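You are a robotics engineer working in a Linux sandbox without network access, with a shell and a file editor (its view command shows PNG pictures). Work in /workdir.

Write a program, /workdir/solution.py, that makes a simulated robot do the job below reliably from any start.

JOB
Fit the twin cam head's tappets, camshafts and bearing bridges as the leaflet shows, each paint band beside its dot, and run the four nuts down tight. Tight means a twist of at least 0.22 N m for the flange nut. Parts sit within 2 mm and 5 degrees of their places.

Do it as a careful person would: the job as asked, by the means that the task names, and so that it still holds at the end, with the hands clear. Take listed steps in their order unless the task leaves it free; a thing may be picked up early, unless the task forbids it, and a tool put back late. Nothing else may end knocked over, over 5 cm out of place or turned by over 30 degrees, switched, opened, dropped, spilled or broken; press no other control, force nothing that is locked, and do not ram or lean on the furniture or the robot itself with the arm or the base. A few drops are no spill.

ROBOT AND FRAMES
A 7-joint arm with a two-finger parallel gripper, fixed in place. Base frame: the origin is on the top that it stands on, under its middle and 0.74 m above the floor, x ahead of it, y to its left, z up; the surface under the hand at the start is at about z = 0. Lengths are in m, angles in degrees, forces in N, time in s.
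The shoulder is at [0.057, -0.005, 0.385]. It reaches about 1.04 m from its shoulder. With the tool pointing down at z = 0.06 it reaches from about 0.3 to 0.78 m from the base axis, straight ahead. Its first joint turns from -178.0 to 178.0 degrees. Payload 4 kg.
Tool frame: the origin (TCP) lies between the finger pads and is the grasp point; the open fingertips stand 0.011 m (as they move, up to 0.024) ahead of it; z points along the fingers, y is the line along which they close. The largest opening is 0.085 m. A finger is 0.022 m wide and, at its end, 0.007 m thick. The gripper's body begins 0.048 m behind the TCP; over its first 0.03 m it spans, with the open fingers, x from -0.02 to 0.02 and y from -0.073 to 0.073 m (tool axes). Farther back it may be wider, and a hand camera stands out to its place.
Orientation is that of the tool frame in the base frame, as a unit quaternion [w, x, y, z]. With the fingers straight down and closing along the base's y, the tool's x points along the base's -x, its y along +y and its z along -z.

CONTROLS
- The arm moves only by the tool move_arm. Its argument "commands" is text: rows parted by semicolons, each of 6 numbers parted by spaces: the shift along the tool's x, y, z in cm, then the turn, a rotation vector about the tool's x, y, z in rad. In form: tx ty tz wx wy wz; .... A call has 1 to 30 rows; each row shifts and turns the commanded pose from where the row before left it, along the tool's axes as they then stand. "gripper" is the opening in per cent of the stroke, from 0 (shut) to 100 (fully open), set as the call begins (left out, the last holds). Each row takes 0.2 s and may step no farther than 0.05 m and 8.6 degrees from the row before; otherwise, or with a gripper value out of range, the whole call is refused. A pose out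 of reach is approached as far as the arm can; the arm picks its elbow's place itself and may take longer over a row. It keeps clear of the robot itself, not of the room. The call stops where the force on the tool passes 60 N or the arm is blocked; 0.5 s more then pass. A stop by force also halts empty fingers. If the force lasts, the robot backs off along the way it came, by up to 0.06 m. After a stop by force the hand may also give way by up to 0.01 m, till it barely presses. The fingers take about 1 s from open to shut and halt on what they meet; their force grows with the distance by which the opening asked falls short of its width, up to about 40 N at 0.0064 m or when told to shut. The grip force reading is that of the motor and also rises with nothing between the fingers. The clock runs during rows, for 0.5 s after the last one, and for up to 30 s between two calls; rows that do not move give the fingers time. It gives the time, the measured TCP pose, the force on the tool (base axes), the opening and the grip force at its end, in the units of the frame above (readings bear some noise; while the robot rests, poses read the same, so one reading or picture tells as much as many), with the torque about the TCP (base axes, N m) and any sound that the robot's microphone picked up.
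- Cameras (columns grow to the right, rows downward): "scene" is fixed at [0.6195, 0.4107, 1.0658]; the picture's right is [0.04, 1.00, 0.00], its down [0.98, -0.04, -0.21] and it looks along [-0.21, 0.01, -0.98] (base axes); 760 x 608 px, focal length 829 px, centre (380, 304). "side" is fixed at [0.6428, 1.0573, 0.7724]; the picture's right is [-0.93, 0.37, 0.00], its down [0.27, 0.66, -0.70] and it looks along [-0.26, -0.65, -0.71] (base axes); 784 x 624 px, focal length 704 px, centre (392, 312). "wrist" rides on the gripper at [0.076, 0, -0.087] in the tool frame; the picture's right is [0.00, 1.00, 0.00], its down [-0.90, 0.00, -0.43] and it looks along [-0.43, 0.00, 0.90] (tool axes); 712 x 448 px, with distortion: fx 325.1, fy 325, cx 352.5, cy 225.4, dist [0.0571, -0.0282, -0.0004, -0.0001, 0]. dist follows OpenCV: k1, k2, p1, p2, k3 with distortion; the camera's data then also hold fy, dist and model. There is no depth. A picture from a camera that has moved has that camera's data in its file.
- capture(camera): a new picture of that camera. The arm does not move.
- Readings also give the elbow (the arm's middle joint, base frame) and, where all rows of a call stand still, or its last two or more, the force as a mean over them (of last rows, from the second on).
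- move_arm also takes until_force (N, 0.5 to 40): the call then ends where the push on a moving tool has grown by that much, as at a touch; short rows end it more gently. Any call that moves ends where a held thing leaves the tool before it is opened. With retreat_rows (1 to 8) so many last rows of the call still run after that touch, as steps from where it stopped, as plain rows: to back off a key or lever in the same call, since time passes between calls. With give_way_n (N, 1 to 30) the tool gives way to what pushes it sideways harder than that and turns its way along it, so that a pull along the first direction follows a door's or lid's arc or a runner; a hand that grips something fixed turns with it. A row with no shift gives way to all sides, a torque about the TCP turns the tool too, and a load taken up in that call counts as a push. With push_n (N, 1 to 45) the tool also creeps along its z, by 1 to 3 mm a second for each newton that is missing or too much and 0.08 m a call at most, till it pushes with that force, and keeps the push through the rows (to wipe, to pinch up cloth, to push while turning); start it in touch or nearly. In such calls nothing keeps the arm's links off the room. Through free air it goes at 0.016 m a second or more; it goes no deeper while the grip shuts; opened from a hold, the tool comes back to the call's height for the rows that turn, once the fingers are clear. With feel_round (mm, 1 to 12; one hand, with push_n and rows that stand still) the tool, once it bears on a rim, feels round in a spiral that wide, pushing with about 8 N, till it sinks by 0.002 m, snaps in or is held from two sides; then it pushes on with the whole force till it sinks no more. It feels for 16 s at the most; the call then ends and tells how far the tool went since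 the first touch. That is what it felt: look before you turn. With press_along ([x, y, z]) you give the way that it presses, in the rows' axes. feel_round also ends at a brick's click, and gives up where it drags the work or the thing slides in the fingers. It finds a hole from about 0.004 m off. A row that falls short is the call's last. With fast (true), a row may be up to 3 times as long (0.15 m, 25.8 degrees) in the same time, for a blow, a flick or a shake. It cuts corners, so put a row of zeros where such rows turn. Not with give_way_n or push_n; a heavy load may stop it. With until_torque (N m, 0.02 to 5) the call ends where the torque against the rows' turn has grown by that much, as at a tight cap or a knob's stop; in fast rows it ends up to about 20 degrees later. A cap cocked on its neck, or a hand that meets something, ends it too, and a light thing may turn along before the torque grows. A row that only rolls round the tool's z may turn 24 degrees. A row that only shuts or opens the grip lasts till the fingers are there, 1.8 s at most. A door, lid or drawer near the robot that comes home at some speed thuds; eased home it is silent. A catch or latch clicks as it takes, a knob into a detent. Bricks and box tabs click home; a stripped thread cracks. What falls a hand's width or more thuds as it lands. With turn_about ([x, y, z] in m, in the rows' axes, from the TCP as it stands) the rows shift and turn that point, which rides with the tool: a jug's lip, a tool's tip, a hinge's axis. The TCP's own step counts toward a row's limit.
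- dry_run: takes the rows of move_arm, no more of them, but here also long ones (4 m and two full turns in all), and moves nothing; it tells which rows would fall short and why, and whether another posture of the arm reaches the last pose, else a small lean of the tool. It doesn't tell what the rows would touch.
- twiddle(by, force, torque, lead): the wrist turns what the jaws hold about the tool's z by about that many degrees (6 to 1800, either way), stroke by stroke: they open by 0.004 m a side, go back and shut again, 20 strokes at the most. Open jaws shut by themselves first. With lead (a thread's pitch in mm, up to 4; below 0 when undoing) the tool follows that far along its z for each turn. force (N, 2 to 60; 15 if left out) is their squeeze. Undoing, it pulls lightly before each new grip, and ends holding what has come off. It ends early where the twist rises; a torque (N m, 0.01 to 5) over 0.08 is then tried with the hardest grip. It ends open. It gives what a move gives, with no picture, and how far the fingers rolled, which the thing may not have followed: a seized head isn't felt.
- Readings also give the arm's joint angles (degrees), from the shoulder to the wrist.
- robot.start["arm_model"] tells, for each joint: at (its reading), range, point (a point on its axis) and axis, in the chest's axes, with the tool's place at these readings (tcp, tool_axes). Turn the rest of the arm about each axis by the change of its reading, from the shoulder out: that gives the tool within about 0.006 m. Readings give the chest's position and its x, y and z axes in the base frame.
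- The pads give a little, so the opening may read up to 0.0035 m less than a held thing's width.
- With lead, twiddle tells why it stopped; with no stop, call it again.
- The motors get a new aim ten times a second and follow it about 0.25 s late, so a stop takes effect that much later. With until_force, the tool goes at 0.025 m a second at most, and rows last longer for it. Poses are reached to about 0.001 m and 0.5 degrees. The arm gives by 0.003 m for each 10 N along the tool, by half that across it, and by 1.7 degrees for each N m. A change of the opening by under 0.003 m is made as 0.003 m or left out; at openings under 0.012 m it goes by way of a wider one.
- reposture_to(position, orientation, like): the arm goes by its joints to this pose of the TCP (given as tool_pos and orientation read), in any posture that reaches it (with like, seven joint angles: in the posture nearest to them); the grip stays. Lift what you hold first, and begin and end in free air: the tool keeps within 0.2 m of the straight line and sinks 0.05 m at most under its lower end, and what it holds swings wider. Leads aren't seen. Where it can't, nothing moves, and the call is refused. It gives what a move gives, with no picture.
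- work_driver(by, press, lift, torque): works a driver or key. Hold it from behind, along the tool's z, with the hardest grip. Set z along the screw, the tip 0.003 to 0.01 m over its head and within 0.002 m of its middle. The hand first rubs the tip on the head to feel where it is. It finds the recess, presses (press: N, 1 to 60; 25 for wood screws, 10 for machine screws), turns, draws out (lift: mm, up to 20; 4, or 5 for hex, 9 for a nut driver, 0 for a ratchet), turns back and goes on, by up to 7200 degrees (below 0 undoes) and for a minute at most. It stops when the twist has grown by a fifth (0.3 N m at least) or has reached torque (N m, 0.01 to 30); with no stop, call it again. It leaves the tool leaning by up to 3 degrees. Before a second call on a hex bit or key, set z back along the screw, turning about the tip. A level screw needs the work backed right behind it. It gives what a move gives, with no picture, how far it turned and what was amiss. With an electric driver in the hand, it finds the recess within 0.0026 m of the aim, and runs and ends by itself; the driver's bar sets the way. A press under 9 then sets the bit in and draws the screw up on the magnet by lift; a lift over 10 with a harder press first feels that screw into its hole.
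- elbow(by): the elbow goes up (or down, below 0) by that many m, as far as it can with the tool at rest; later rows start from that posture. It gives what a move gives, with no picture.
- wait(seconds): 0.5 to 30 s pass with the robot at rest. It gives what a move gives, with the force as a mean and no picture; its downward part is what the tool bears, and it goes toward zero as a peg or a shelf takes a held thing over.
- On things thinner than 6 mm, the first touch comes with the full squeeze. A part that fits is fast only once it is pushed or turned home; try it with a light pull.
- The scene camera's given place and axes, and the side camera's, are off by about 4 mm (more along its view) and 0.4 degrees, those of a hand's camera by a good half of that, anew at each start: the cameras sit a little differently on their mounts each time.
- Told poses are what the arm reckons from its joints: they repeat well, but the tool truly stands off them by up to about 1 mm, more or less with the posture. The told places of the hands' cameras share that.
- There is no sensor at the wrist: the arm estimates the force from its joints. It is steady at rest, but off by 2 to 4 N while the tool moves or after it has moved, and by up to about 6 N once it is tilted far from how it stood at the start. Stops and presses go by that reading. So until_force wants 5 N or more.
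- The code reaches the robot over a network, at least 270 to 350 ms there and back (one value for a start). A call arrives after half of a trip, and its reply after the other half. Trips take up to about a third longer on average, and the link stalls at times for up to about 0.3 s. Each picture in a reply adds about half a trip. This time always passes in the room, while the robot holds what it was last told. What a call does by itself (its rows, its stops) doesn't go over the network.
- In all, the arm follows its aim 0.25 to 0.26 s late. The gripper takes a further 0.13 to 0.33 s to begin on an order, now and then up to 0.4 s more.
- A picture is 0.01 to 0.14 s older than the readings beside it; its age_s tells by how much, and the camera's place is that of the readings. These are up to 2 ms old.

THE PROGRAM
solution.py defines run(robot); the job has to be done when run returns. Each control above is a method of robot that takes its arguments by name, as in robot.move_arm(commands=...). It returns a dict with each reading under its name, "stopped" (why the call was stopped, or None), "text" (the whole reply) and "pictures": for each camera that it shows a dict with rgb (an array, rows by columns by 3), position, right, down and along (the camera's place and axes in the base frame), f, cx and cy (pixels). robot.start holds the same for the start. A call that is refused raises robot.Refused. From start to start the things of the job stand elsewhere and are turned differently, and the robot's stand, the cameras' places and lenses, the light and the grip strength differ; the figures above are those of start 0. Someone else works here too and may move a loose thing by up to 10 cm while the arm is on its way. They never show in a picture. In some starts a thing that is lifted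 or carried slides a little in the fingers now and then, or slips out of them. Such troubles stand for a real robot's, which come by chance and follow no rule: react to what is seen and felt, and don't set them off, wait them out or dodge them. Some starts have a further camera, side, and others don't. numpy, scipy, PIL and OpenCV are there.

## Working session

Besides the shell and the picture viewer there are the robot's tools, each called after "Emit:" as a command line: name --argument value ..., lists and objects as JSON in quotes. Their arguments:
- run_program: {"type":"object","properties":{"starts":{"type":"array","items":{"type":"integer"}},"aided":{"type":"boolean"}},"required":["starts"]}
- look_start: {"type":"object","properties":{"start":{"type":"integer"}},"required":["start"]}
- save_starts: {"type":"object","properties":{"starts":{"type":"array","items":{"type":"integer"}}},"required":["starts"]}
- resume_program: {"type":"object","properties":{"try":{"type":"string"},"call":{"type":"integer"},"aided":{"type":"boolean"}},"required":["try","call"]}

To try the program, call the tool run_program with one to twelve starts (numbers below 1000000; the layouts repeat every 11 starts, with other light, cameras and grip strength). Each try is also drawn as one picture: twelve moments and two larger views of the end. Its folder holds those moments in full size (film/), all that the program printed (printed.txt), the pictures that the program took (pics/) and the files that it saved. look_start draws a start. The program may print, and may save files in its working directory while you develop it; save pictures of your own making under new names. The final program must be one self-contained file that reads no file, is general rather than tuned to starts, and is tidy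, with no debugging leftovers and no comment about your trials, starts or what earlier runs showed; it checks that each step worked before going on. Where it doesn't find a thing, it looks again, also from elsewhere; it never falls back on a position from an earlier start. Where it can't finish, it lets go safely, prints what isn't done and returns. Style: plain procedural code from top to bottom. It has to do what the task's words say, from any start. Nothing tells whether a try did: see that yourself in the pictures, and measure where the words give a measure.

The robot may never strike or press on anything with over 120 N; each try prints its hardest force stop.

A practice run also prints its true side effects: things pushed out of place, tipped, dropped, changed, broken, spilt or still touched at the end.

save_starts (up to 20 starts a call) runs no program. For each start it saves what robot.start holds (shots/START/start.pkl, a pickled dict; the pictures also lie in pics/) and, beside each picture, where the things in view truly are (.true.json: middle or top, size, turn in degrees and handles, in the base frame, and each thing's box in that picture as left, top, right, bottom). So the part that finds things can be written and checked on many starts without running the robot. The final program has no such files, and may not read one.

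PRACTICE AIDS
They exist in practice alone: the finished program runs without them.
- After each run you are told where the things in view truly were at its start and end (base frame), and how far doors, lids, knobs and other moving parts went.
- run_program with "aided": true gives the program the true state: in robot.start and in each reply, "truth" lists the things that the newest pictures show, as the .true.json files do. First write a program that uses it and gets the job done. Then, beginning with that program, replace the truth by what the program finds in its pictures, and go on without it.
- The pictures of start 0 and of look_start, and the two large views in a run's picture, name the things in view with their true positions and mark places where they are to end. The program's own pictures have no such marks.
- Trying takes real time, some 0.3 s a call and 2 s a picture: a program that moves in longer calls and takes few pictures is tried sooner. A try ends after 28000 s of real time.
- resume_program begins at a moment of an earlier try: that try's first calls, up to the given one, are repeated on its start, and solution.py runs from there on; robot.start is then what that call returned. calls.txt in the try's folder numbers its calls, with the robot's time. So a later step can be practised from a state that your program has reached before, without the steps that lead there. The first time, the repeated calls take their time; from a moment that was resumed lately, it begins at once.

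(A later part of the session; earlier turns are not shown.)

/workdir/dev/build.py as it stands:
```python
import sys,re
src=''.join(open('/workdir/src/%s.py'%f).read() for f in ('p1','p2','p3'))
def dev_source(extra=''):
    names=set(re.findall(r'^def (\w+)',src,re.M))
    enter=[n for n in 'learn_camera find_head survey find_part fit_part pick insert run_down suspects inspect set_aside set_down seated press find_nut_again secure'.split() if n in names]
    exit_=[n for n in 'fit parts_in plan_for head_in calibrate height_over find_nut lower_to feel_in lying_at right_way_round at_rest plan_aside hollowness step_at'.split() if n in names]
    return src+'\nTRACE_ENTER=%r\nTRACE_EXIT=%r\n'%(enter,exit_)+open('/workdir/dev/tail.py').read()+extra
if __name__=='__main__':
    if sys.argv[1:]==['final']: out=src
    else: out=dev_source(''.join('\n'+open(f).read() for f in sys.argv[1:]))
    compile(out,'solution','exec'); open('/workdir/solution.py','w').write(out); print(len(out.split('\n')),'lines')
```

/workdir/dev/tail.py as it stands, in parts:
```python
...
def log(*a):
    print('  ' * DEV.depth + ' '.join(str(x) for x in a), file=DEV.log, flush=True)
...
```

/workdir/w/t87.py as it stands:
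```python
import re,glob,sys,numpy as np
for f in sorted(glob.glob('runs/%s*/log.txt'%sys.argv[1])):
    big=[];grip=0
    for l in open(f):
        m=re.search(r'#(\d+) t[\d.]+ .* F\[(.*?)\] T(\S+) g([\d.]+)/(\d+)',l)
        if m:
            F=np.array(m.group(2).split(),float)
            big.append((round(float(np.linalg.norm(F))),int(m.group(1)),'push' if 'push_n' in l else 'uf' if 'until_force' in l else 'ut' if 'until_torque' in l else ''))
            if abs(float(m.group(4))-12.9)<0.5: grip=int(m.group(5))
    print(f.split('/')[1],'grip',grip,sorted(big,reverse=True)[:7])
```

Emit:
run_program --starts '[73,77,78,79,80,81,82,83,84,85,86,87]'

```text
start 73: the program ran to its end; ended at 1174 s after 590 calls; force stops 0; side effects: none; picture: runs/037_start73/film.png
truly, at the start (base frame, m): twin cam head middle [0.259, 0.321, 0.058], turned -107.0 degrees; inlet tappet middle [0.674, 0.251, 0.017], turned 170.0 degrees; inlet tappet middle [0.625, 0.26, 0.017], turned 170.0 degrees; inlet tappet middle [0.575, 0.268, 0.017], turned 170.0 degrees; inlet tappet middle [0.526, 0.277, 0.017], turned 170.0 degrees; inlet camshaft middle [-0.023, 0.271, 0.032], turned -177.0 degrees; exhaust tappet middle [0.683, 0.305, 0.017], turned 170.0 degrees; exhaust tappet middle [0.634, 0.314, 0.017], turned 170.0 degrees; exhaust tappet middle [0.585, 0.322, 0.017], turned 170.0 degrees; exhaust tappet middle [0.536, 0.331, 0.017], turned 170.0 degrees; exhaust camshaft middle [-0.026, 0.327, 0.032], turned -177.0 degrees; bearing bridge middle [0.017, 0.37, 0.014], turned 93.0 degrees; bearing bridge middle [0.015, 0.404, 0.014], turned 93.0 degrees; flange nut middle [0.693, 0.359, 0.015], turned 170.0 degrees; flange nut middle [0.643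, 0.368, 0.015], turned 170.0 degrees; flange nut middle [0.594, 0.377, 0.015], turned 170.0 degrees
truly, at the end (base frame, m): twin cam head middle [0.258, 0.322, 0.058], turned -107.0 degrees; inlet tappet middle [0.262, 0.242, 0.058], turned -179.0 degrees; inlet tappet middle [0.274, 0.281, 0.058], turned -164.0 degrees; inlet tappet middle [0.295, 0.347, 0.058], turned -119.0 degrees; inlet tappet middle [0.307, 0.386, 0.058], turned -120.0 degrees; inlet camshaft middle [0.283, 0.307, 0.086], turned -107.0 degrees; exhaust tappet middle [0.209, 0.259, 0.058], turned -119.0 degrees; exhaust tappet middle [0.221, 0.298, 0.058], turned -164.0 degrees; exhaust tappet middle [0.242, 0.364, 0.058], turned -164.0 degrees; exhaust tappet middle [0.254, 0.403, 0.058], turned -165.0 degrees; exhaust camshaft middle [0.229, 0.324, 0.086], turned -107.0 degrees; bearing bridge middle [0.289, 0.421, 0.095], turned 73.0 degrees; bearing bridge middle [0.227, 0.224, 0.095], turned 73.0 degrees; flange nut middle [0.273, 0.21, 0.108], turned -179.0 degrees; flange nut middle [0.182, 0.238, 0.108], turned 153.0 degrees; flange nut middle [0.334, 0.406, 0.108], turned -178.0 degrees
robot time 1174, calls 590, pics 142, real 1340

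start 77: the program ran to its end; ended at 1182 s after 614 calls; force stops 0; side effects: none; picture: runs/037_start77/film.png
truly, at the start (base frame, m): twin cam head middle [0.41, 0.368, 0.058], turned 11.0 degrees; inlet tappet middle [0.333, 0.043, 0.017], turned 96.0 degrees; inlet tappet middle [0.327, 0.092, 0.017], turned 96.0 degrees; inlet tappet middle [0.322, 0.142, 0.017], turned 96.0 degrees; inlet tappet middle [0.316, 0.192, 0.017], turned 96.0 degrees; inlet camshaft middle [0.302, 0.682, 0.032], turned 89.0 degrees; exhaust tappet middle [0.387, 0.049, 0.017], turned 96.0 degrees; exhaust tappet middle [0.382, 0.098, 0.017], turned 96.0 degrees; exhaust tappet middle [0.376, 0.148, 0.017], turned 96.0 degrees; exhaust tappet middle [0.371, 0.198, 0.017], turned 96.0 degrees; exhaust camshaft middle [0.358, 0.681, 0.032], turned 89.0 degrees; bearing bridge middle [0.397, 0.635, 0.014], turned -1.0 degrees; bearing bridge middle [0.431, 0.634, 0.014], turned -1.0 degrees; flange nut middle [0.442, 0.055, 0.015], turned 96.0 degrees; flange nut middle [0.437, 0.104, 0.015], turned 96.0 degrees; flange nut middle [0.431, 0.154, 0.015], turned 96.0 degrees
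truly, at the end (base frame, m): twin cam head middle [0.411, 0.368, 0.058], turned 11.0 degrees; inlet tappet middle [0.48, 0.409, 0.058], turned 167.0 degrees; inlet tappet middle [0.439, 0.401, 0.058], turned 121.0 degrees; inlet tappet middle [0.371, 0.389, 0.058], turned 121.0 degrees; inlet tappet middle [0.331, 0.381, 0.058], turned 76.0 degrees; inlet camshaft middle [0.412, 0.397, 0.086], turned 11.0 degrees; exhaust tappet middle [0.49, 0.354, 0.058], turned -104.0 degrees; exhaust tappet middle [0.45, 0.346, 0.058], turned 157.0 degrees; exhaust tappet middle [0.382, 0.334, 0.058], turned 121.0 degrees; exhaust tappet middle [0.342, 0.326, 0.058], turned 113.0 degrees; exhaust camshaft middle [0.424, 0.342, 0.086], turned 11.0 degrees; bearing bridge middle [0.309, 0.349, 0.095], turned 10.0 degrees; bearing bridge middle [0.512, 0.386, 0.095], turned 11.0 degrees; flange nut middle [0.503, 0.433, 0.108], turned 147.0 degrees; flange nut middle [0.521, 0.34, 0.108], turned 118.0 degrees; flange nut middle [0.301, 0.395, 0.108], turned 88.0 degrees
robot time 1181, calls 612, pics 141, real 1302

start 78: the program ran to its end; ended at 1168 s after 595 calls; force stops 0; side effects: none; picture: runs/037_start78/film.png
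truly, at the start (base frame, m): twin cam head middle [0.387, 0.413, 0.058], turned 171.0 degrees; inlet tappet middle [0.328, 0.011, 0.017], turned 100.0 degrees; inlet tappet middle [0.319, 0.061, 0.017], turned 100.0 degrees; inlet tappet middle [0.311, 0.11, 0.017], turned 100.0 degrees; inlet tappet middle [0.302, 0.159, 0.017], turned 100.0 degrees; inlet camshaft middle [0.318, 0.678, 0.032], turned 85.0 degrees; exhaust tappet middle [0.382, 0.021, 0.017], turned 100.0 degrees; exhaust tappet middle [0.373, 0.07, 0.017], turned 100.0 degrees; exhaust tappet middle [0.365, 0.119, 0.017], turned 100.0 degrees; exhaust tappet middle [0.356, 0.169, 0.017], turned 100.0 degrees; exhaust camshaft middle [0.374, 0.673, 0.032], turned 85.0 degrees; bearing bridge middle [0.41, 0.625, 0.014], turned -5.0 degrees; bearing bridge middle [0.444, 0.622, 0.014], turned -5.0 degrees; flange nut middle [0.436, 0.03, 0.015], turned 100.0 degrees; flange nut middle [0.428, 0.08, 0.015], turned 100.0 degrees; flange nut middle [0.419, 0.129, 0.015], turned 100.0 degrees
truly, at the end (base frame, m): twin cam head middle [0.39, 0.417, 0.058], turned 171.0 degrees; inlet tappet middle [0.311, 0.401, 0.058], turned 94.0 degrees; inlet tappet middle [0.352, 0.394, 0.058], turned 138.0 degrees; inlet tappet middle [0.42, 0.384, 0.058], turned 116.0 degrees; inlet tappet middle [0.46, 0.377, 0.058], turned 107.0 degrees; inlet camshaft middle [0.378, 0.39, 0.086], turned 171.0 degrees; exhaust tappet middle [0.32, 0.456, 0.058], turned 94.0 degrees; exhaust tappet middle [0.36, 0.45, 0.058], turned -176.0 degrees; exhaust tappet middle [0.429, 0.439, 0.058], turned 119.0 degrees; exhaust tappet middle [0.469, 0.432, 0.058], turned -89.0 degrees; exhaust camshaft middle [0.387, 0.445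, 0.086], turned 171.0 degrees; bearing bridge middle [0.492, 0.401, 0.095], turned -9.0 degrees; bearing bridge middle [0.289, 0.433, 0.095], turned -9.0 degrees; flange nut middle [0.281, 0.386, 0.108], turned 98.0 degrees; flange nut middle [0.296, 0.48, 0.108], turned 68.0 degrees; flange nut middle [0.484, 0.354, 0.108], turned 98.0 degrees
robot time 1168, calls 595, pics 140, real 1415

start 79: the program ran to its end; ended at 1248 s after 684 calls; force stops 0; side effects: none; picture: runs/037_start79/film.png
truly, at the start (base frame, m): twin cam head middle [0.343, 0.312, 0.058], turned 169.0 degrees; inlet tappet middle [0.737, 0.28, 0.017], turned -167.0 degrees; inlet tappet middle [0.688, 0.269, 0.017], turned -167.0 degrees; inlet tappet middle [0.639, 0.257, 0.017], turned -167.0 degrees; inlet tappet middle [0.59, 0.246, 0.017], turned -167.0 degrees; inlet camshaft middle [0.036, 0.265, 0.032], turned 172.0 degrees; exhaust tappet middle [0.724, 0.334, 0.017], turned -167.0 degrees; exhaust tappet middle [0.675, 0.322, 0.017], turned -167.0 degrees; exhaust tappet middle [0.627, 0.311, 0.017], turned -167.0 degrees; exhaust tappet middle [0.578, 0.3, 0.017], turned -167.0 degrees; exhaust camshaft middle [0.044, 0.32, 0.032], turned 172.0 degrees; bearing bridge middle [0.094, 0.353, 0.014], turned 82.0 degrees; bearing bridge middle [0.099, 0.387, 0.014], turned 82.0 degrees; flange nut middle [0.712, 0.387, 0.015], turned -167.0 degrees; flange nut middle [0.663, 0.376, 0.015], turned -167.0 degrees; flange nut middle [0.614, 0.365, 0.015], turned -167.0 degrees
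truly, at the end (base frame, m): twin cam head middle [0.347, 0.317, 0.058], turned 168.0 degrees; inlet tappet middle [0.268, 0.305, 0.058], turned -2.0 degrees; inlet tappet middle [0.308, 0.297, 0.058], turned -150.0 degrees; inlet tappet middle [0.375, 0.283, 0.058], turned -150.0 degrees; inlet tappet middle [0.415, 0.274, 0.058], turned -1.0 degrees; inlet camshaft middle [0.335, 0.291, 0.086], turned 168.0 degrees; exhaust tappet middle [0.279, 0.36, 0.058], turned -2.0 degrees; exhaust tappet middle [0.319, 0.352, 0.058], turned -117.0 degrees; exhaust tappet middle [0.387, 0.338, 0.058], turned -150.0 degrees; exhaust tappet middle [0.427, 0.329, 0.058], turned -2.0 degrees; exhaust camshaft middle [0.346, 0.346, 0.086], turned 168.0 degrees; bearing bridge middle [0.449, 0.296, 0.095], turned -12.0 degrees; bearing bridge middle [0.247, 0.339, 0.095], turned -12.0 degrees; flange nut middle [0.237, 0.292, 0.108], turned -143.0 degrees; flange nut middle [0.256, 0.385, 0.108], turned 128.0 degrees; flange nut middle [0.438, 0.249, 0.108], turned -173.0 degrees
robot time 1248, calls 684, pics 143, real 1478

start 80: the program ran to its end; ended at 1239 s after 639 calls; force stops 0; side effects: none; picture: runs/037_start80/film.png
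truly, at the start (base frame, m): twin cam head middle [0.36, 0.333, 0.058], turned 91.0 degrees; inlet tappet middle [0.298, -0.052, 0.017], turned 86.0 degrees; inlet tappet middle [0.302, -0.002, 0.017], turned 86.0 degrees; inlet tappet middle [0.305, 0.048, 0.017], turned 86.0 degrees; inlet tappet middle [0.309, 0.098, 0.017], turned 86.0 degrees; inlet camshaft middle [0.314, 0.629, 0.032], turned 92.0 degrees; exhaust tappet middle [0.353, -0.056, 0.017], turned 86.0 degrees; exhaust tappet middle [0.357, -0.006, 0.017], turned 86.0 degrees; exhaust tappet middle [0.36, 0.044, 0.017], turned 86.0 degrees; exhaust tappet middle [0.364, 0.094, 0.017], turned 86.0 degrees; exhaust camshaft middle [0.37, 0.631, 0.032], turned 92.0 degrees; bearing bridge middle [0.411, 0.587, 0.014], turned 2.0 degrees; bearing bridge middle [0.445, 0.588, 0.014], turned 2.0 degrees; flange nut middle [0.408, -0.06, 0.015], turned 86.0 degrees; flange nut middle [0.412, -0.01, 0.015], turned 86.0 degrees; flange nut middle [0.415, 0.04, 0.015], turned 86.0 degrees
truly, at the end (base frame, m): twin cam head middle [0.372, 0.328, 0.058], turned 90.0 degrees; inlet tappet middle [0.344, 0.403, 0.058], turned 73.0 degrees; inlet tappet middle [0.344, 0.362, 0.058], turned 119.0 degrees; inlet tappet middle [0.344, 0.293, 0.058], turned 118.0 degrees; inlet tappet middle [0.344, 0.253, 0.058], turned 103.0 degrees; inlet camshaft middle [0.344, 0.335, 0.086], turned 90.0 degrees; exhaust tappet middle [0.4, 0.403, 0.058], turned 147.0 degrees; exhaust tappet middle [0.4, 0.362, 0.058], turned 164.0 degrees; exhaust tappet middle [0.4, 0.293, 0.058], turned 119.0 degrees; exhaust tappet middle [0.4, 0.253, 0.058], turned -97.0 degrees; exhaust camshaft middle [0.4, 0.336, 0.086],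 turned 90.0 degrees; bearing bridge middle [0.372, 0.225, 0.095], turned -90.0 degrees; bearing bridge middle [0.372, 0.431, 0.095], turned -90.0 degrees; flange nut middle [0.324, 0.431, 0.108], turned 138.0 degrees; flange nut middle [0.419, 0.431, 0.108], turned 139.0 degrees; flange nut middle [0.324, 0.225, 0.108], turned 108.0 degrees
robot time 1239, calls 639, pics 143, real 1523

start 81: the program ran to its end; ended at 1600 s after 797 calls; force stops 0; side effects: none; picture: runs/037_start81/film.png
truly, at the start (base frame, m): twin cam head middle [0.338, 0.327, 0.058], turned -102.0 degrees; inlet tappet middle [0.708, 0.281, 0.017], turned -179.0 degrees; inlet tappet middle [0.658, 0.28, 0.017], turned -179.0 degrees; inlet tappet middle [0.608, 0.278, 0.017], turned -179.0 degrees; inlet tappet middle [0.558, 0.277, 0.017], turned -179.0 degrees; inlet camshaft middle [0.014, 0.28, 0.032], turned -172.0 degrees; exhaust tappet middle [0.706, 0.336, 0.017], turned -179.0 degrees; exhaust tappet middle [0.656, 0.335, 0.017], turned -179.0 degrees; exhaust tappet middle [0.606, 0.333, 0.017], turned -179.0 degrees; exhaust tappet middle [0.556, 0.332, 0.017], turned -179.0 degrees; exhaust camshaft middle [0.006, 0.335, 0.032], turned -172.0 degrees; bearing bridge middle [0.045, 0.381, 0.014], turned 98.0 degrees; bearing bridge middle [0.04, 0.415, 0.014], turned 98.0 degrees; flange nut middle [0.705, 0.391, 0.015], turned -179.0 degrees; flange nut middle [0.655, 0.39, 0.015], turned -179.0 degrees; flange nut middle [0.605, 0.388, 0.015], turned -179.0 degrees
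truly, at the end (base frame, m): twin cam head middle [0.336, 0.328, 0.058], turned -103.0 degrees; inlet tappet middle [0.347, 0.248, 0.058], turned -47.0 degrees; inlet tappet middle [0.356, 0.288, 0.058], turned -159.0 degrees; inlet tappet middle [0.371, 0.356, 0.058], turned -158.0 degrees; inlet tappet middle [0.38, 0.396, 0.058], turned -25.0 degrees; inlet camshaft middle [0.362, 0.315, 0.086], turned -103.0 degrees; exhaust tappet middle [0.293, 0.261, 0.058], turned 89.0 degrees; exhaust tappet middle [0.301, 0.301, 0.058], turned -118.0 degrees; exhaust tappet middle [0.316, 0.368, 0.058], turned -158.0 degrees; exhaust tappet middle [0.325, 0.408, 0.058], turned 87.0 degrees; exhaust camshaft middle [0.308, 0.327, 0.086], turned -103.0 degrees; bearing bridge middle [0.359, 0.429, 0.095], turned 77.0 degrees; bearing bridge middle [0.314, 0.228, 0.095], turned 77.0 degrees; flange nut middle [0.36, 0.217, 0.108], turned -144.0 degrees; flange nut middle [0.268, 0.238, 0.108], turned 158.0 degrees; flange nut middle [0.405, 0.418, 0.108], turned -174.0 degrees
robot time 1600, calls 797, pics 191, real 1729

start 82: the program ran to its end; ended at 1244 s after 624 calls; force stops 0; side effects: none; picture: runs/037_start82/film.png
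truly, at the start (base frame, m): twin cam head middle [0.363, 0.289, 0.058], turned 156.0 degrees; inlet tappet middle [0.333, -0.07, 0.017], turned 101.0 degrees; inlet tappet middle [0.324, -0.021, 0.017], turned 101.0 degrees; inlet tappet middle [0.314, 0.028, 0.017], turned 101.0 degrees; inlet tappet middle [0.304, 0.077, 0.017], turned 101.0 degrees; inlet camshaft middle [0.317, 0.645, 0.032], turned 97.0 degrees; exhaust tappet middle [0.387, -0.059, 0.017], turned 101.0 degrees; exhaust tappet middle [0.378, -0.01, 0.017], turned 101.0 degrees; exhaust tappet middle [0.368, 0.039, 0.017], turned 101.0 degrees; exhaust tappet middle [0.358, 0.088, 0.017], turned 101.0 degrees; exhaust camshaft middle [0.373, 0.652, 0.032], turned 97.0 degrees; bearing bridge middle [0.418, 0.612, 0.014], turned 7.0 degrees; bearing bridge middle [0.452, 0.616, 0.014], turned 7.0 degrees; flange nut middle [0.441, -0.049, 0.015], turned 101.0 degrees; flange nut middle [0.432, 0.0, 0.015], turned 101.0 degrees; flange nut middle [0.422, 0.049, 0.015], turned 101.0 degrees
truly, at the end (base frame, m): twin cam head middle [0.369, 0.293, 0.058], turned 157.0 degrees; inlet tappet middle [0.289, 0.297, 0.058], turned 77.0 degrees; inlet tappet middle [0.327, 0.281, 0.058], turned 138.0 degrees; inlet tappet middle [0.39, 0.253, 0.058], turned 138.0 degrees; inlet tappet middle [0.427, 0.237, 0.058], turned 106.0 degrees; inlet camshaft middle [0.352, 0.27, 0.086], turned 157.0 degrees; exhaust tappet middle [0.311, 0.348, 0.058], turned 78.0 degrees; exhaust tappet middle [0.349, 0.332, 0.058], turned -175.0 degrees; exhaust tappet middle [0.412, 0.305, 0.058], turned 140.0 degrees; exhaust tappet middle [0.449, 0.288, 0.058], turned -164.0 degrees; exhaust camshaft middle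 [0.373, 0.321, 0.086], turned 157.0 degrees; bearing bridge middle [0.464, 0.252, 0.095], turned -23.0 degrees; bearing bridge middle [0.275, 0.334, 0.095], turned -23.0 degrees; flange nut middle [0.256, 0.29, 0.108], turned 145.0 degrees; flange nut middle [0.293, 0.377, 0.108], turned 55.0 degrees; flange nut middle [0.445, 0.208, 0.108], turned 115.0 degrees
robot time 1244, calls 624, pics 142, real 1532

start 83: the program ran to its end; ended at 1451 s after 793 calls; force stops 0; side effects: none; picture: runs/037_start83/film.png
truly, at the start (base frame, m): twin cam head middle [0.353, 0.415, 0.058], turned 159.0 degrees; inlet tappet middle [0.748, 0.35, 0.017], turned -161.0 degrees; inlet tappet middle [0.7, 0.333, 0.017], turned -161.0 degrees; inlet tappet middle [0.653, 0.317, 0.017], turned -161.0 degrees; inlet tappet middle [0.606, 0.3, 0.017], turned -161.0 degrees; inlet camshaft middle [0.028, 0.326, 0.032], turned 165.0 degrees; exhaust tappet middle [0.729, 0.401, 0.017], turned -161.0 degrees; exhaust tappet middle [0.682, 0.385, 0.017], turned -161.0 degrees; exhaust tappet middle [0.635, 0.369, 0.017], turned -161.0 degrees; exhaust tappet middle [0.588, 0.352, 0.017], turned -161.0 degrees; exhaust camshaft middle [0.042, 0.38, 0.032], turned 165.0 degrees; bearing bridge middle [0.096, 0.407, 0.014], turned 75.0 degrees; bearing bridge middle [0.105, 0.44, 0.014], turned 75.0 degrees; flange nut middle [0.711, 0.453, 0.015], turned -161.0 degrees; flange nut middle [0.664, 0.437, 0.015], turned -161.0 degrees; flange nut middle [0.617, 0.421, 0.015], turned -161.0 degrees
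truly, at the end (base frame, m): twin cam head middle [0.357, 0.418, 0.058], turned 158.0 degrees; inlet tappet middle [0.277, 0.42, 0.058], turned -60.0 degrees; inlet tappet middle [0.315, 0.404, 0.058], turned -139.0 degrees; inlet tappet middle [0.379, 0.379, 0.058], turned -139.0 degrees; inlet tappet middle [0.417, 0.364, 0.058], turned -13.0 degrees; inlet camshaft middle [0.34, 0.394, 0.086], turned 158.0 degrees; exhaust tappet middle [0.297, 0.472, 0.058], turned 9.0 degrees; exhaust tappet middle [0.336, 0.456, 0.058], turned -123.0 degrees; exhaust tappet middle [0.399, 0.431, 0.058], turned -134.0 degrees; exhaust tappet middle [0.438, 0.415, 0.058], turned -6.0 degrees; exhaust camshaft middle [0.36, 0.447, 0.086], turned 158.0 degrees; bearing bridge middle [0.262, 0.456, 0.095], turned 158.0 degrees; bearing bridge middle [0.453, 0.379, 0.095], turned -22.0 degrees; flange nut middle [0.244, 0.412, 0.108], turned -155.0 degrees; flange nut middle [0.279, 0.5, 0.108], turned 115.0 degrees; flange nut middle [0.435, 0.335, 0.108], turned 145.0 degrees
robot time 1451, calls 793, pics 167, real 1733

start 84: the program ran to its end; ended at 1785 s after 850 calls; force stops 0; side effects: none; picture: runs/037_start84/film.png
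truly, at the start (base frame, m): twin cam head middle [0.259, 0.321, 0.058], turned -107.0 degrees; inlet tappet middle [0.674, 0.251, 0.017], turned 170.0 degrees; inlet tappet middle [0.625, 0.26, 0.017], turned 170.0 degrees; inlet tappet middle [0.575, 0.268, 0.017], turned 170.0 degrees; inlet tappet middle [0.526, 0.277, 0.017], turned 170.0 degrees; inlet camshaft middle [-0.023, 0.271, 0.032], turned -177.0 degrees; exhaust tappet middle [0.683, 0.305, 0.017], turned 170.0 degrees; exhaust tappet middle [0.634, 0.314, 0.017], turned 170.0 degrees; exhaust tappet middle [0.585, 0.322, 0.017], turned 170.0 degrees; exhaust tappet middle [0.536, 0.331, 0.017], turned 170.0 degrees; exhaust camshaft middle [-0.026, 0.327, 0.032], turned -177.0 degrees; bearing bridge middle [0.017, 0.37, 0.014], turned 93.0 degrees; bearing bridge middle [0.015, 0.404, 0.014], turned 93.0 degrees; flange nut middle [0.693, 0.359, 0.015], turned 170.0 degrees; flange nut middle [0.643, 0.368, 0.015], turned 170.0 degrees; flange nut middle [0.594, 0.377, 0.015], turned 170.0 degrees
truly, at the end (base frame, m): twin cam head middle [0.259, 0.321, 0.058], turned -107.0 degrees; inlet tappet middle [0.263, 0.241, 0.058], turned -96.0 degrees; inlet tappet middle [0.275, 0.28, 0.058], turned -162.0 degrees; inlet tappet middle [0.296, 0.346, 0.058], turned -119.0 degrees; inlet tappet middle [0.308, 0.385, 0.058], turned -98.0 degrees; inlet camshaft middle [0.284, 0.306, 0.086], turned -107.0 degrees; exhaust tappet middle [0.21, 0.257, 0.058], turned -120.0 degrees; exhaust tappet middle [0.222, 0.297, 0.058], turned -165.0 degrees; exhaust tappet middle [0.242, 0.362, 0.058], turned -165.0 degrees; exhaust tappet middle [0.255, 0.401, 0.058], turned -166.0 degrees; exhaust camshaft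 middle [0.23, 0.323, 0.086], turned -107.0 degrees; bearing bridge middle [0.29, 0.42, 0.095], turned 73.0 degrees; bearing bridge middle [0.228, 0.223, 0.095], turned 73.0 degrees; flange nut middle [0.274, 0.209, 0.108], turned -153.0 degrees; flange nut middle [0.183, 0.237, 0.108], turned 149.0 degrees; flange nut middle [0.335, 0.405, 0.108], turned 177.0 degrees
robot time 1785, calls 850, pics 188, real 1818

start 85: the program ran to its end; ended at 1234 s after 687 calls; force stops 0; side effects: none; picture: runs/037_start85/film.png
truly, at the start (base frame, m): twin cam head middle [0.244, 0.327, 0.058], turned 78.0 degrees; inlet tappet middle [0.698, 0.303, 0.017], turned -160.0 degrees; inlet tappet middle [0.651, 0.287, 0.017], turned -160.0 degrees; inlet tappet middle [0.604, 0.27, 0.017], turned -160.0 degrees; inlet tappet middle [0.557, 0.253, 0.017], turned -160.0 degrees; inlet camshaft middle [-0.013, 0.25, 0.032], turned 174.0 degrees; exhaust tappet middle [0.679, 0.355, 0.017], turned -160.0 degrees; exhaust tappet middle [0.632, 0.338, 0.017], turned -160.0 degrees; exhaust tappet middle [0.585, 0.322, 0.017], turned -160.0 degrees; exhaust tappet middle [0.538, 0.305, 0.017], turned -160.0 degrees; exhaust camshaft middle [-0.007, 0.305, 0.032], turned 174.0 degrees; bearing bridge middle [0.042, 0.34, 0.014], turned 84.0 degrees; bearing bridge middle [0.045, 0.374, 0.014], turned 84.0 degrees; flange nut middle [0.661, 0.407, 0.015], turned -160.0 degrees; flange nut middle [0.614, 0.39, 0.015], turned -160.0 degrees; flange nut middle [0.567, 0.374, 0.015], turned -160.0 degrees
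truly, at the end (base frame, m): twin cam head middle [0.25, 0.324, 0.058], turned 77.0 degrees; inlet tappet middle [0.239, 0.404, 0.058], turned -86.0 degrees; inlet tappet middle [0.23, 0.364, 0.058], turned -131.0 degrees; inlet tappet middle [0.215, 0.297, 0.058], turned -131.0 degrees; inlet tappet middle [0.206, 0.257, 0.058], turned -86.0 degrees; inlet camshaft middle [0.224, 0.337, 0.086], turned 77.0 degrees; exhaust tappet middle [0.294, 0.391, 0.058], turned -139.0 degrees; exhaust tappet middle [0.285, 0.352, 0.058], turned -94.0 degrees; exhaust tappet middle [0.269, 0.284, 0.058], turned -137.0 degrees; exhaust tappet middle [0.26, 0.244, 0.058], turned -130.0 degrees; exhaust camshaft middle [0.279, 0.325, 0.086], turned 77.0 degrees; bearing bridge middle [0.227, 0.224, 0.095], turned 77.0 degrees; bearing bridge middle [0.273, 0.424, 0.095], turned 77.0 degrees; flange nut middle [0.226, 0.435, 0.108], turned -176.0 degrees; flange nut middle [0.319, 0.414, 0.108], turned 154.0 degrees; flange nut middle [0.18, 0.234, 0.108], turned -147.0 degrees
robot time 1234, calls 687, pics 140, real 1462

start 86: the program ran to its end; ended at 1396 s after 717 calls; force stops 0; side effects: none; picture: runs/037_start86/film.png
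truly, at the start (base frame, m): twin cam head middle [0.476, 0.002, 0.058], turned 5.0 degrees; inlet tappet middle [0.707, -0.306, 0.017], turned 144.0 degrees; inlet tappet middle [0.666, -0.277, 0.017], turned 144.0 degrees; inlet tappet middle [0.626, -0.248, 0.017], turned 144.0 degrees; inlet tappet middle [0.585, -0.218, 0.017], turned 144.0 degrees; inlet camshaft middle [0.196, 0.183, 0.032], turned 139.0 degrees; exhaust tappet middle [0.739, -0.262, 0.017], turned 144.0 degrees; exhaust tappet middle [0.699, -0.233, 0.017], turned 144.0 degrees; exhaust tappet middle [0.658, -0.203, 0.017], turned 144.0 degrees; exhaust tappet middle [0.618, -0.174, 0.017], turned 144.0 degrees; exhaust camshaft middle [0.233, 0.225, 0.032], turned 139.0 degrees; bearing bridge middle [0.293, 0.225, 0.014], turned 49.0 degrees; bearing bridge middle [0.316, 0.25, 0.014], turned 49.0 degrees; flange nut middle [0.771, -0.218, 0.015], turned 144.0 degrees; flange nut middle [0.731, -0.188, 0.015], turned 144.0 degrees; flange nut middle [0.69, -0.159, 0.015], turned 144.0 degrees
truly, at the end (base frame, m): twin cam head middle [0.474, -0.006, 0.058], turned 5.0 degrees; inlet tappet middle [0.547, 0.028, 0.058], turned -150.0 degrees; inlet tappet middle [0.506, 0.025, 0.058], turned 165.0 degrees; inlet tappet middle [0.437, 0.019, 0.058], turned 175.0 degrees; inlet tappet middle [0.396, 0.016, 0.058], turned -105.0 degrees; inlet camshaft middle [0.479, 0.023, 0.086], turned 5.0 degrees; exhaust tappet middle [0.552, -0.028, 0.058], turned 150.0 degrees; exhaust tappet middle [0.511, -0.031, 0.058], turned -162.0 degrees; exhaust tappet middle [0.442, -0.037, 0.058], turned 166.0 degrees; exhaust tappet middle [0.401, -0.04, 0.058], turned 165.0 degrees; exhaust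 camshaft middle [0.484, -0.033, 0.086], turned 5.0 degrees; bearing bridge middle [0.371, -0.015, 0.095], turned 5.0 degrees; bearing bridge middle [0.577, 0.002, 0.095], turned 5.0 degrees; flange nut middle [0.573, 0.05, 0.108], turned 46.0 degrees; flange nut middle [0.581, -0.045, 0.108], turned 167.0 degrees; flange nut middle [0.367, 0.033, 0.108], turned 167.0 degrees
robot time 1396, calls 717, pics 158, real 1645

start 87: the program ran to its end; ended at 1333 s after 724 calls; force stops 0; side effects: none; picture: runs/037_start87/film.png
truly, at the start (base frame, m): twin cam head middle [0.321, 0.405, 0.058], turned 175.0 degrees; inlet tappet middle [0.719, 0.318, 0.017], turned -177.0 degrees; inlet tappet middle [0.669, 0.316, 0.017], turned -177.0 degrees; inlet tappet middle [0.62, 0.313, 0.017], turned -177.0 degrees; inlet tappet middle [0.57, 0.31, 0.017], turned -177.0 degrees; inlet camshaft middle [0.033, 0.323, 0.032], turned -169.0 degrees; exhaust tappet middle [0.716, 0.373, 0.017], turned -177.0 degrees; exhaust tappet middle [0.666, 0.37, 0.017], turned -177.0 degrees; exhaust tappet middle [0.616, 0.368, 0.017], turned -177.0 degrees; exhaust tappet middle [0.566, 0.365, 0.017], turned -177.0 degrees; exhaust camshaft middle [0.022, 0.378, 0.032], turned -169.0 degrees; bearing bridge middle [0.058, 0.427, 0.014], turned 101.0 degrees; bearing bridge middle [0.052, 0.46, 0.014], turned 101.0 degrees; flange nut middle [0.713, 0.428, 0.015], turned -177.0 degrees; flange nut middle [0.663, 0.425, 0.015], turned -177.0 degrees; flange nut middle [0.613, 0.422, 0.015], turned -177.0 degrees
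truly, at the end (base frame, m): twin cam head middle [0.326, 0.411, 0.058], turned 176.0 degrees; inlet tappet middle [0.249, 0.389, 0.058], turned 30.0 degrees; inlet tappet middle [0.289, 0.386, 0.058], turned -151.0 degrees; inlet tappet middle [0.358, 0.381, 0.058], turned -151.0 degrees; inlet tappet middle [0.399, 0.377, 0.058], turned 0.0 degrees; inlet camshaft middle [0.317, 0.384, 0.086], turned 176.0 degrees; exhaust tappet middle [0.253, 0.445, 0.058], turned 1.0 degrees; exhaust tappet middle [0.294, 0.442, 0.058], turned -124.0 degrees; exhaust tappet middle [0.362, 0.436, 0.058], turned -151.0 degrees; exhaust tappet middle [0.403, 0.433, 0.058], turned 8.0 degrees; exhaust camshaft middle [0.321, 0.439, 0.086], turned 176.0 degrees; bearing bridge middle [0.429, 0.404, 0.095], turned -4.0 degrees; bearing bridge middle [0.223, 0.419, 0.095], turned 176.0 degrees; flange nut middle [0.22, 0.371, 0.108], turned -138.0 degrees; flange nut middle [0.227, 0.466, 0.108], turned 133.0 degrees; flange nut middle [0.425, 0.356, 0.108], turned -168.0 degrees
robot time 1333, calls 724, pics 145, real 1659
```

```bash
cd /workdir && cat > dev/ev.sh <<'E'
#!/bin/bash
# notable events per run
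for f in runs/$1*/log.txt; do echo "== $f"; grep -nE "pick  False|insert  False|left the tool|heard|seated  False|inspect  False|set_aside  None|plan_aside  None|run_down  (None|False)|feel_in|find_nut  None|UNFLIP|head_in  None|> find_part|> set_aside|passed its limit|blocked|out of reach|elbow.*stop" $f | sed -E 's/ +/ /g; s/e\[[^]]*\] //; s/\{kind=//' | cut -c1-${W:-170}; done
E
chmod +x dev/ev.sh; dev/ev.sh 037; python3 w/t87.py 037
```

```text
== runs/037_start73/log.txt
== runs/037_start77/log.txt
138: #64 UNFLIP [ -7.3 27.5 -33.8 134.1 -145.4 -26.5 65. ] -> [ -8.3 28.2 -35.5 134. -143.6 -27.2 63.1]
190: #103 UNFLIP [ -19.9 28.5 -37.7 135. -140.8 -27.5 69.7] -> [ -20.6 28.6 -38.6 134.9 -140.4 -27.8 69.3]
233: #123 UNFLIP [ -3.2 41.9 -52. 118.2 -131.6 -44.4 100.6] -> [ -2.4 41.3 -50.7 118.5 48. 43.5 -79. ]
== runs/037_start78/log.txt
== runs/037_start79/log.txt
== runs/037_start80/log.txt
== runs/037_start81/log.txt
63: #33 t67.3 12r <[552.5 279.9 170.7] y-119.8 l[-0.1 -0.2]> F[-0.4 0.7 0.4] T0.06 g0.0/22 j7 -140 heard: thud ; stopped in row 6: the held thing left the tool; the comma
64: < insert False
65: > find_part inlet tappet [552.5 279.9 0. ]
122: > set_aside inlet tappet pose=<[556.2 277.7 31.9] y-34.8 tilt16 to-35> stray=True}
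582: #293 t547.5 15r <[187.3 328.6 169.6] y49.7 l[-0.4 -0.1]> F[-0.6 0. -0.1] T0.02 g0.0/22 j7 -53 stopped in row 11: the held thing left the tool; the commanded pose is 
583: < insert False
584: > find_part exhaust camshaft [187.3 328.6 0. ]
660: > find_part exhaust camshaft [276.9 331.2 0. ]
== runs/037_start82/log.txt
== runs/037_start83/log.txt
415: #192 t327.1 14r <[ 26.3 326.1 153.9] y-14.9 l[ 0.1 -0.1]> F[ 0. -0.6 0.2] T-0.10 g0.0/28 j7 -125 stopped in row 4: the held thing left the tool; the commanded pose i
416: < insert False
417: > find_part inlet camshaft [ 26.3 326.1 0. ]
459: #225 t398.9 1r <[ -4. 282. 166.4] y-130.5 l[ 0.1 -0. ]> F[-0.3 -1.3 0.4] T0.14 g85.1/0 j7 89 until_force=12 out of reach, approached as far as the arm can: row 1 (ro
== runs/037_start84/log.txt
63: #33 t70.4 16r <[527.4 276.3 153.4] y0.0 l[ 0.1 -0.3]> F[-0.4 -0.8 0.4] T-0.03 g0.0/31 j7 -51 stopped in row 4: the held thing left the tool; the commanded pose is now
64: < insert False
65: > find_part inlet tappet [527.4 276.3 0. ]
122: > set_aside inlet tappet pose=<[526.4 279. 32.1] y-71.2 tilt17 to-71> stray=True}
300: #164 t345.3 17r <[641.5 249.9 170.9] y47.3 l[0.1 0.2]> F[-0.5 0.7 -1. ] T-0.19 g0.0/28 j7 18 heard: thud ; stopped in row 6: the held thing left the tool; the comman
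301: < insert False
302: > find_part inlet tappet [641.5 249.9 0. ]
358: > set_aside inlet tappet pose=<[640.6 280.5 5. ] y-0.0 tilt180 to161> stray=True}
366: < set_aside None
367: > find_part inlet tappet [640.6 280.5 0. ]
424: > set_aside inlet tappet pose=<[639.8 280.3 5. ] y105.9 tilt180 to-88> stray=True}
467: > set_aside inlet tappet pose=<[454.8 191.5 14. ] y180.0 tilt90 to180> stray=True}
== runs/037_start85/log.txt
== runs/037_start86/log.txt
451: < pick False
452: > find_part exhaust camshaft [238.7 220.6 0. ]
717: < feel_in None
== runs/037_start87/log.txt
037_start73 grip 27 [(25, 586, 'push'), (25, 512, 'push'), (23, 437, 'push'), (13, 358, 'push'), (10, 455, 'uf'), (5, 587, 'push'), (5, 390, 'ut')]
037_start77 grip 33 [(29, 532, 'push'), (26, 608, 'push'), (23, 380, 'push'), (8, 398, 'uf'), (8, 320, 'uf'), (8, 76, 'uf'), (7, 588, 'ut')]
037_start78 grip 33 [(27, 591, 'push'), (26, 509, 'push'), (11, 578, ''), (11, 550, ''), (11, 536, ''), (11, 497, ''), (9, 571, '')]
037_start79 grip 27 [(31, 511, 'push'), (27, 680, 'push'), (24, 595, 'push'), (16, 432, 'push'), (15, 290, 'uf'), (11, 650, ''), (11, 574, '')]
037_start80 grip 31 [(28, 537, 'push'), (26, 635, 'push'), (25, 454, 'push'), (18, 362, 'push'), (11, 578, ''), (11, 523, ''), (11, 431, '')]
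037_start81 grip 27 [(27, 709, 'push'), (26, 793, 'push'), (26, 632, 'push'), (21, 557, 'push'), (8, 650, 'uf'), (8, 134, 'uf'), (6, 389, '')]
037_start82 grip 30 [(25, 620, 'push'), (25, 535, 'push'), (24, 437, 'push'), (19, 359, 'push'), (12, 562, ''), (12, 494, ''), (12, 466, '')]
037_start83 grip 35 [(12, 670, 'uf'), (9, 643, ''), (9, 622, ''), (8, 749, ''), (8, 718, ''), (8, 694, ''), (7, 783, '')]
037_start84 grip 38 [(6, 442, ''), (5, 621, 'ut'), (5, 533, 'uf'), (5, 447, 'uf'), (5, 444, ''), (5, 429, 'uf'), (5, 428, 'uf')]
037_start85 grip 37 [(11, 672, ''), (11, 658, ''), (10, 665, ''), (8, 651, ''), (7, 644, ''), (7, 637, ''), (7, 630, '')]
037_start86 grip 44 [(10, 668, ''), (10, 516, ''), (9, 530, ''), (9, 356, 'uf'), (8, 703, ''), (8, 689, ''), (8, 357, 'uf')]
037_start87 grip 32 [(26, 720, 'push'), (26, 609, 'push'), (25, 495, 'push'), (23, 387, 'push'), (13, 705, ''), (12, 664, ''), (12, 657, '')]
```

```bash
cd /workdir && cp -r src w/src_v28 && python3 dev/build.py final && wc -l solution.py && awk 'length>120' solution.py | wc -l && python3 -c "import ast;ast.parse(open('solution.py').read())" && grep -n -i -E "open\(|imwrite|log\(|truth|debug|start [0-9]|trial" solution.py | head -20; ls
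```

```text
2067 lines
2066 solution.py
0
dev
pics
runs
shots
solution.py
src
start0
w
```

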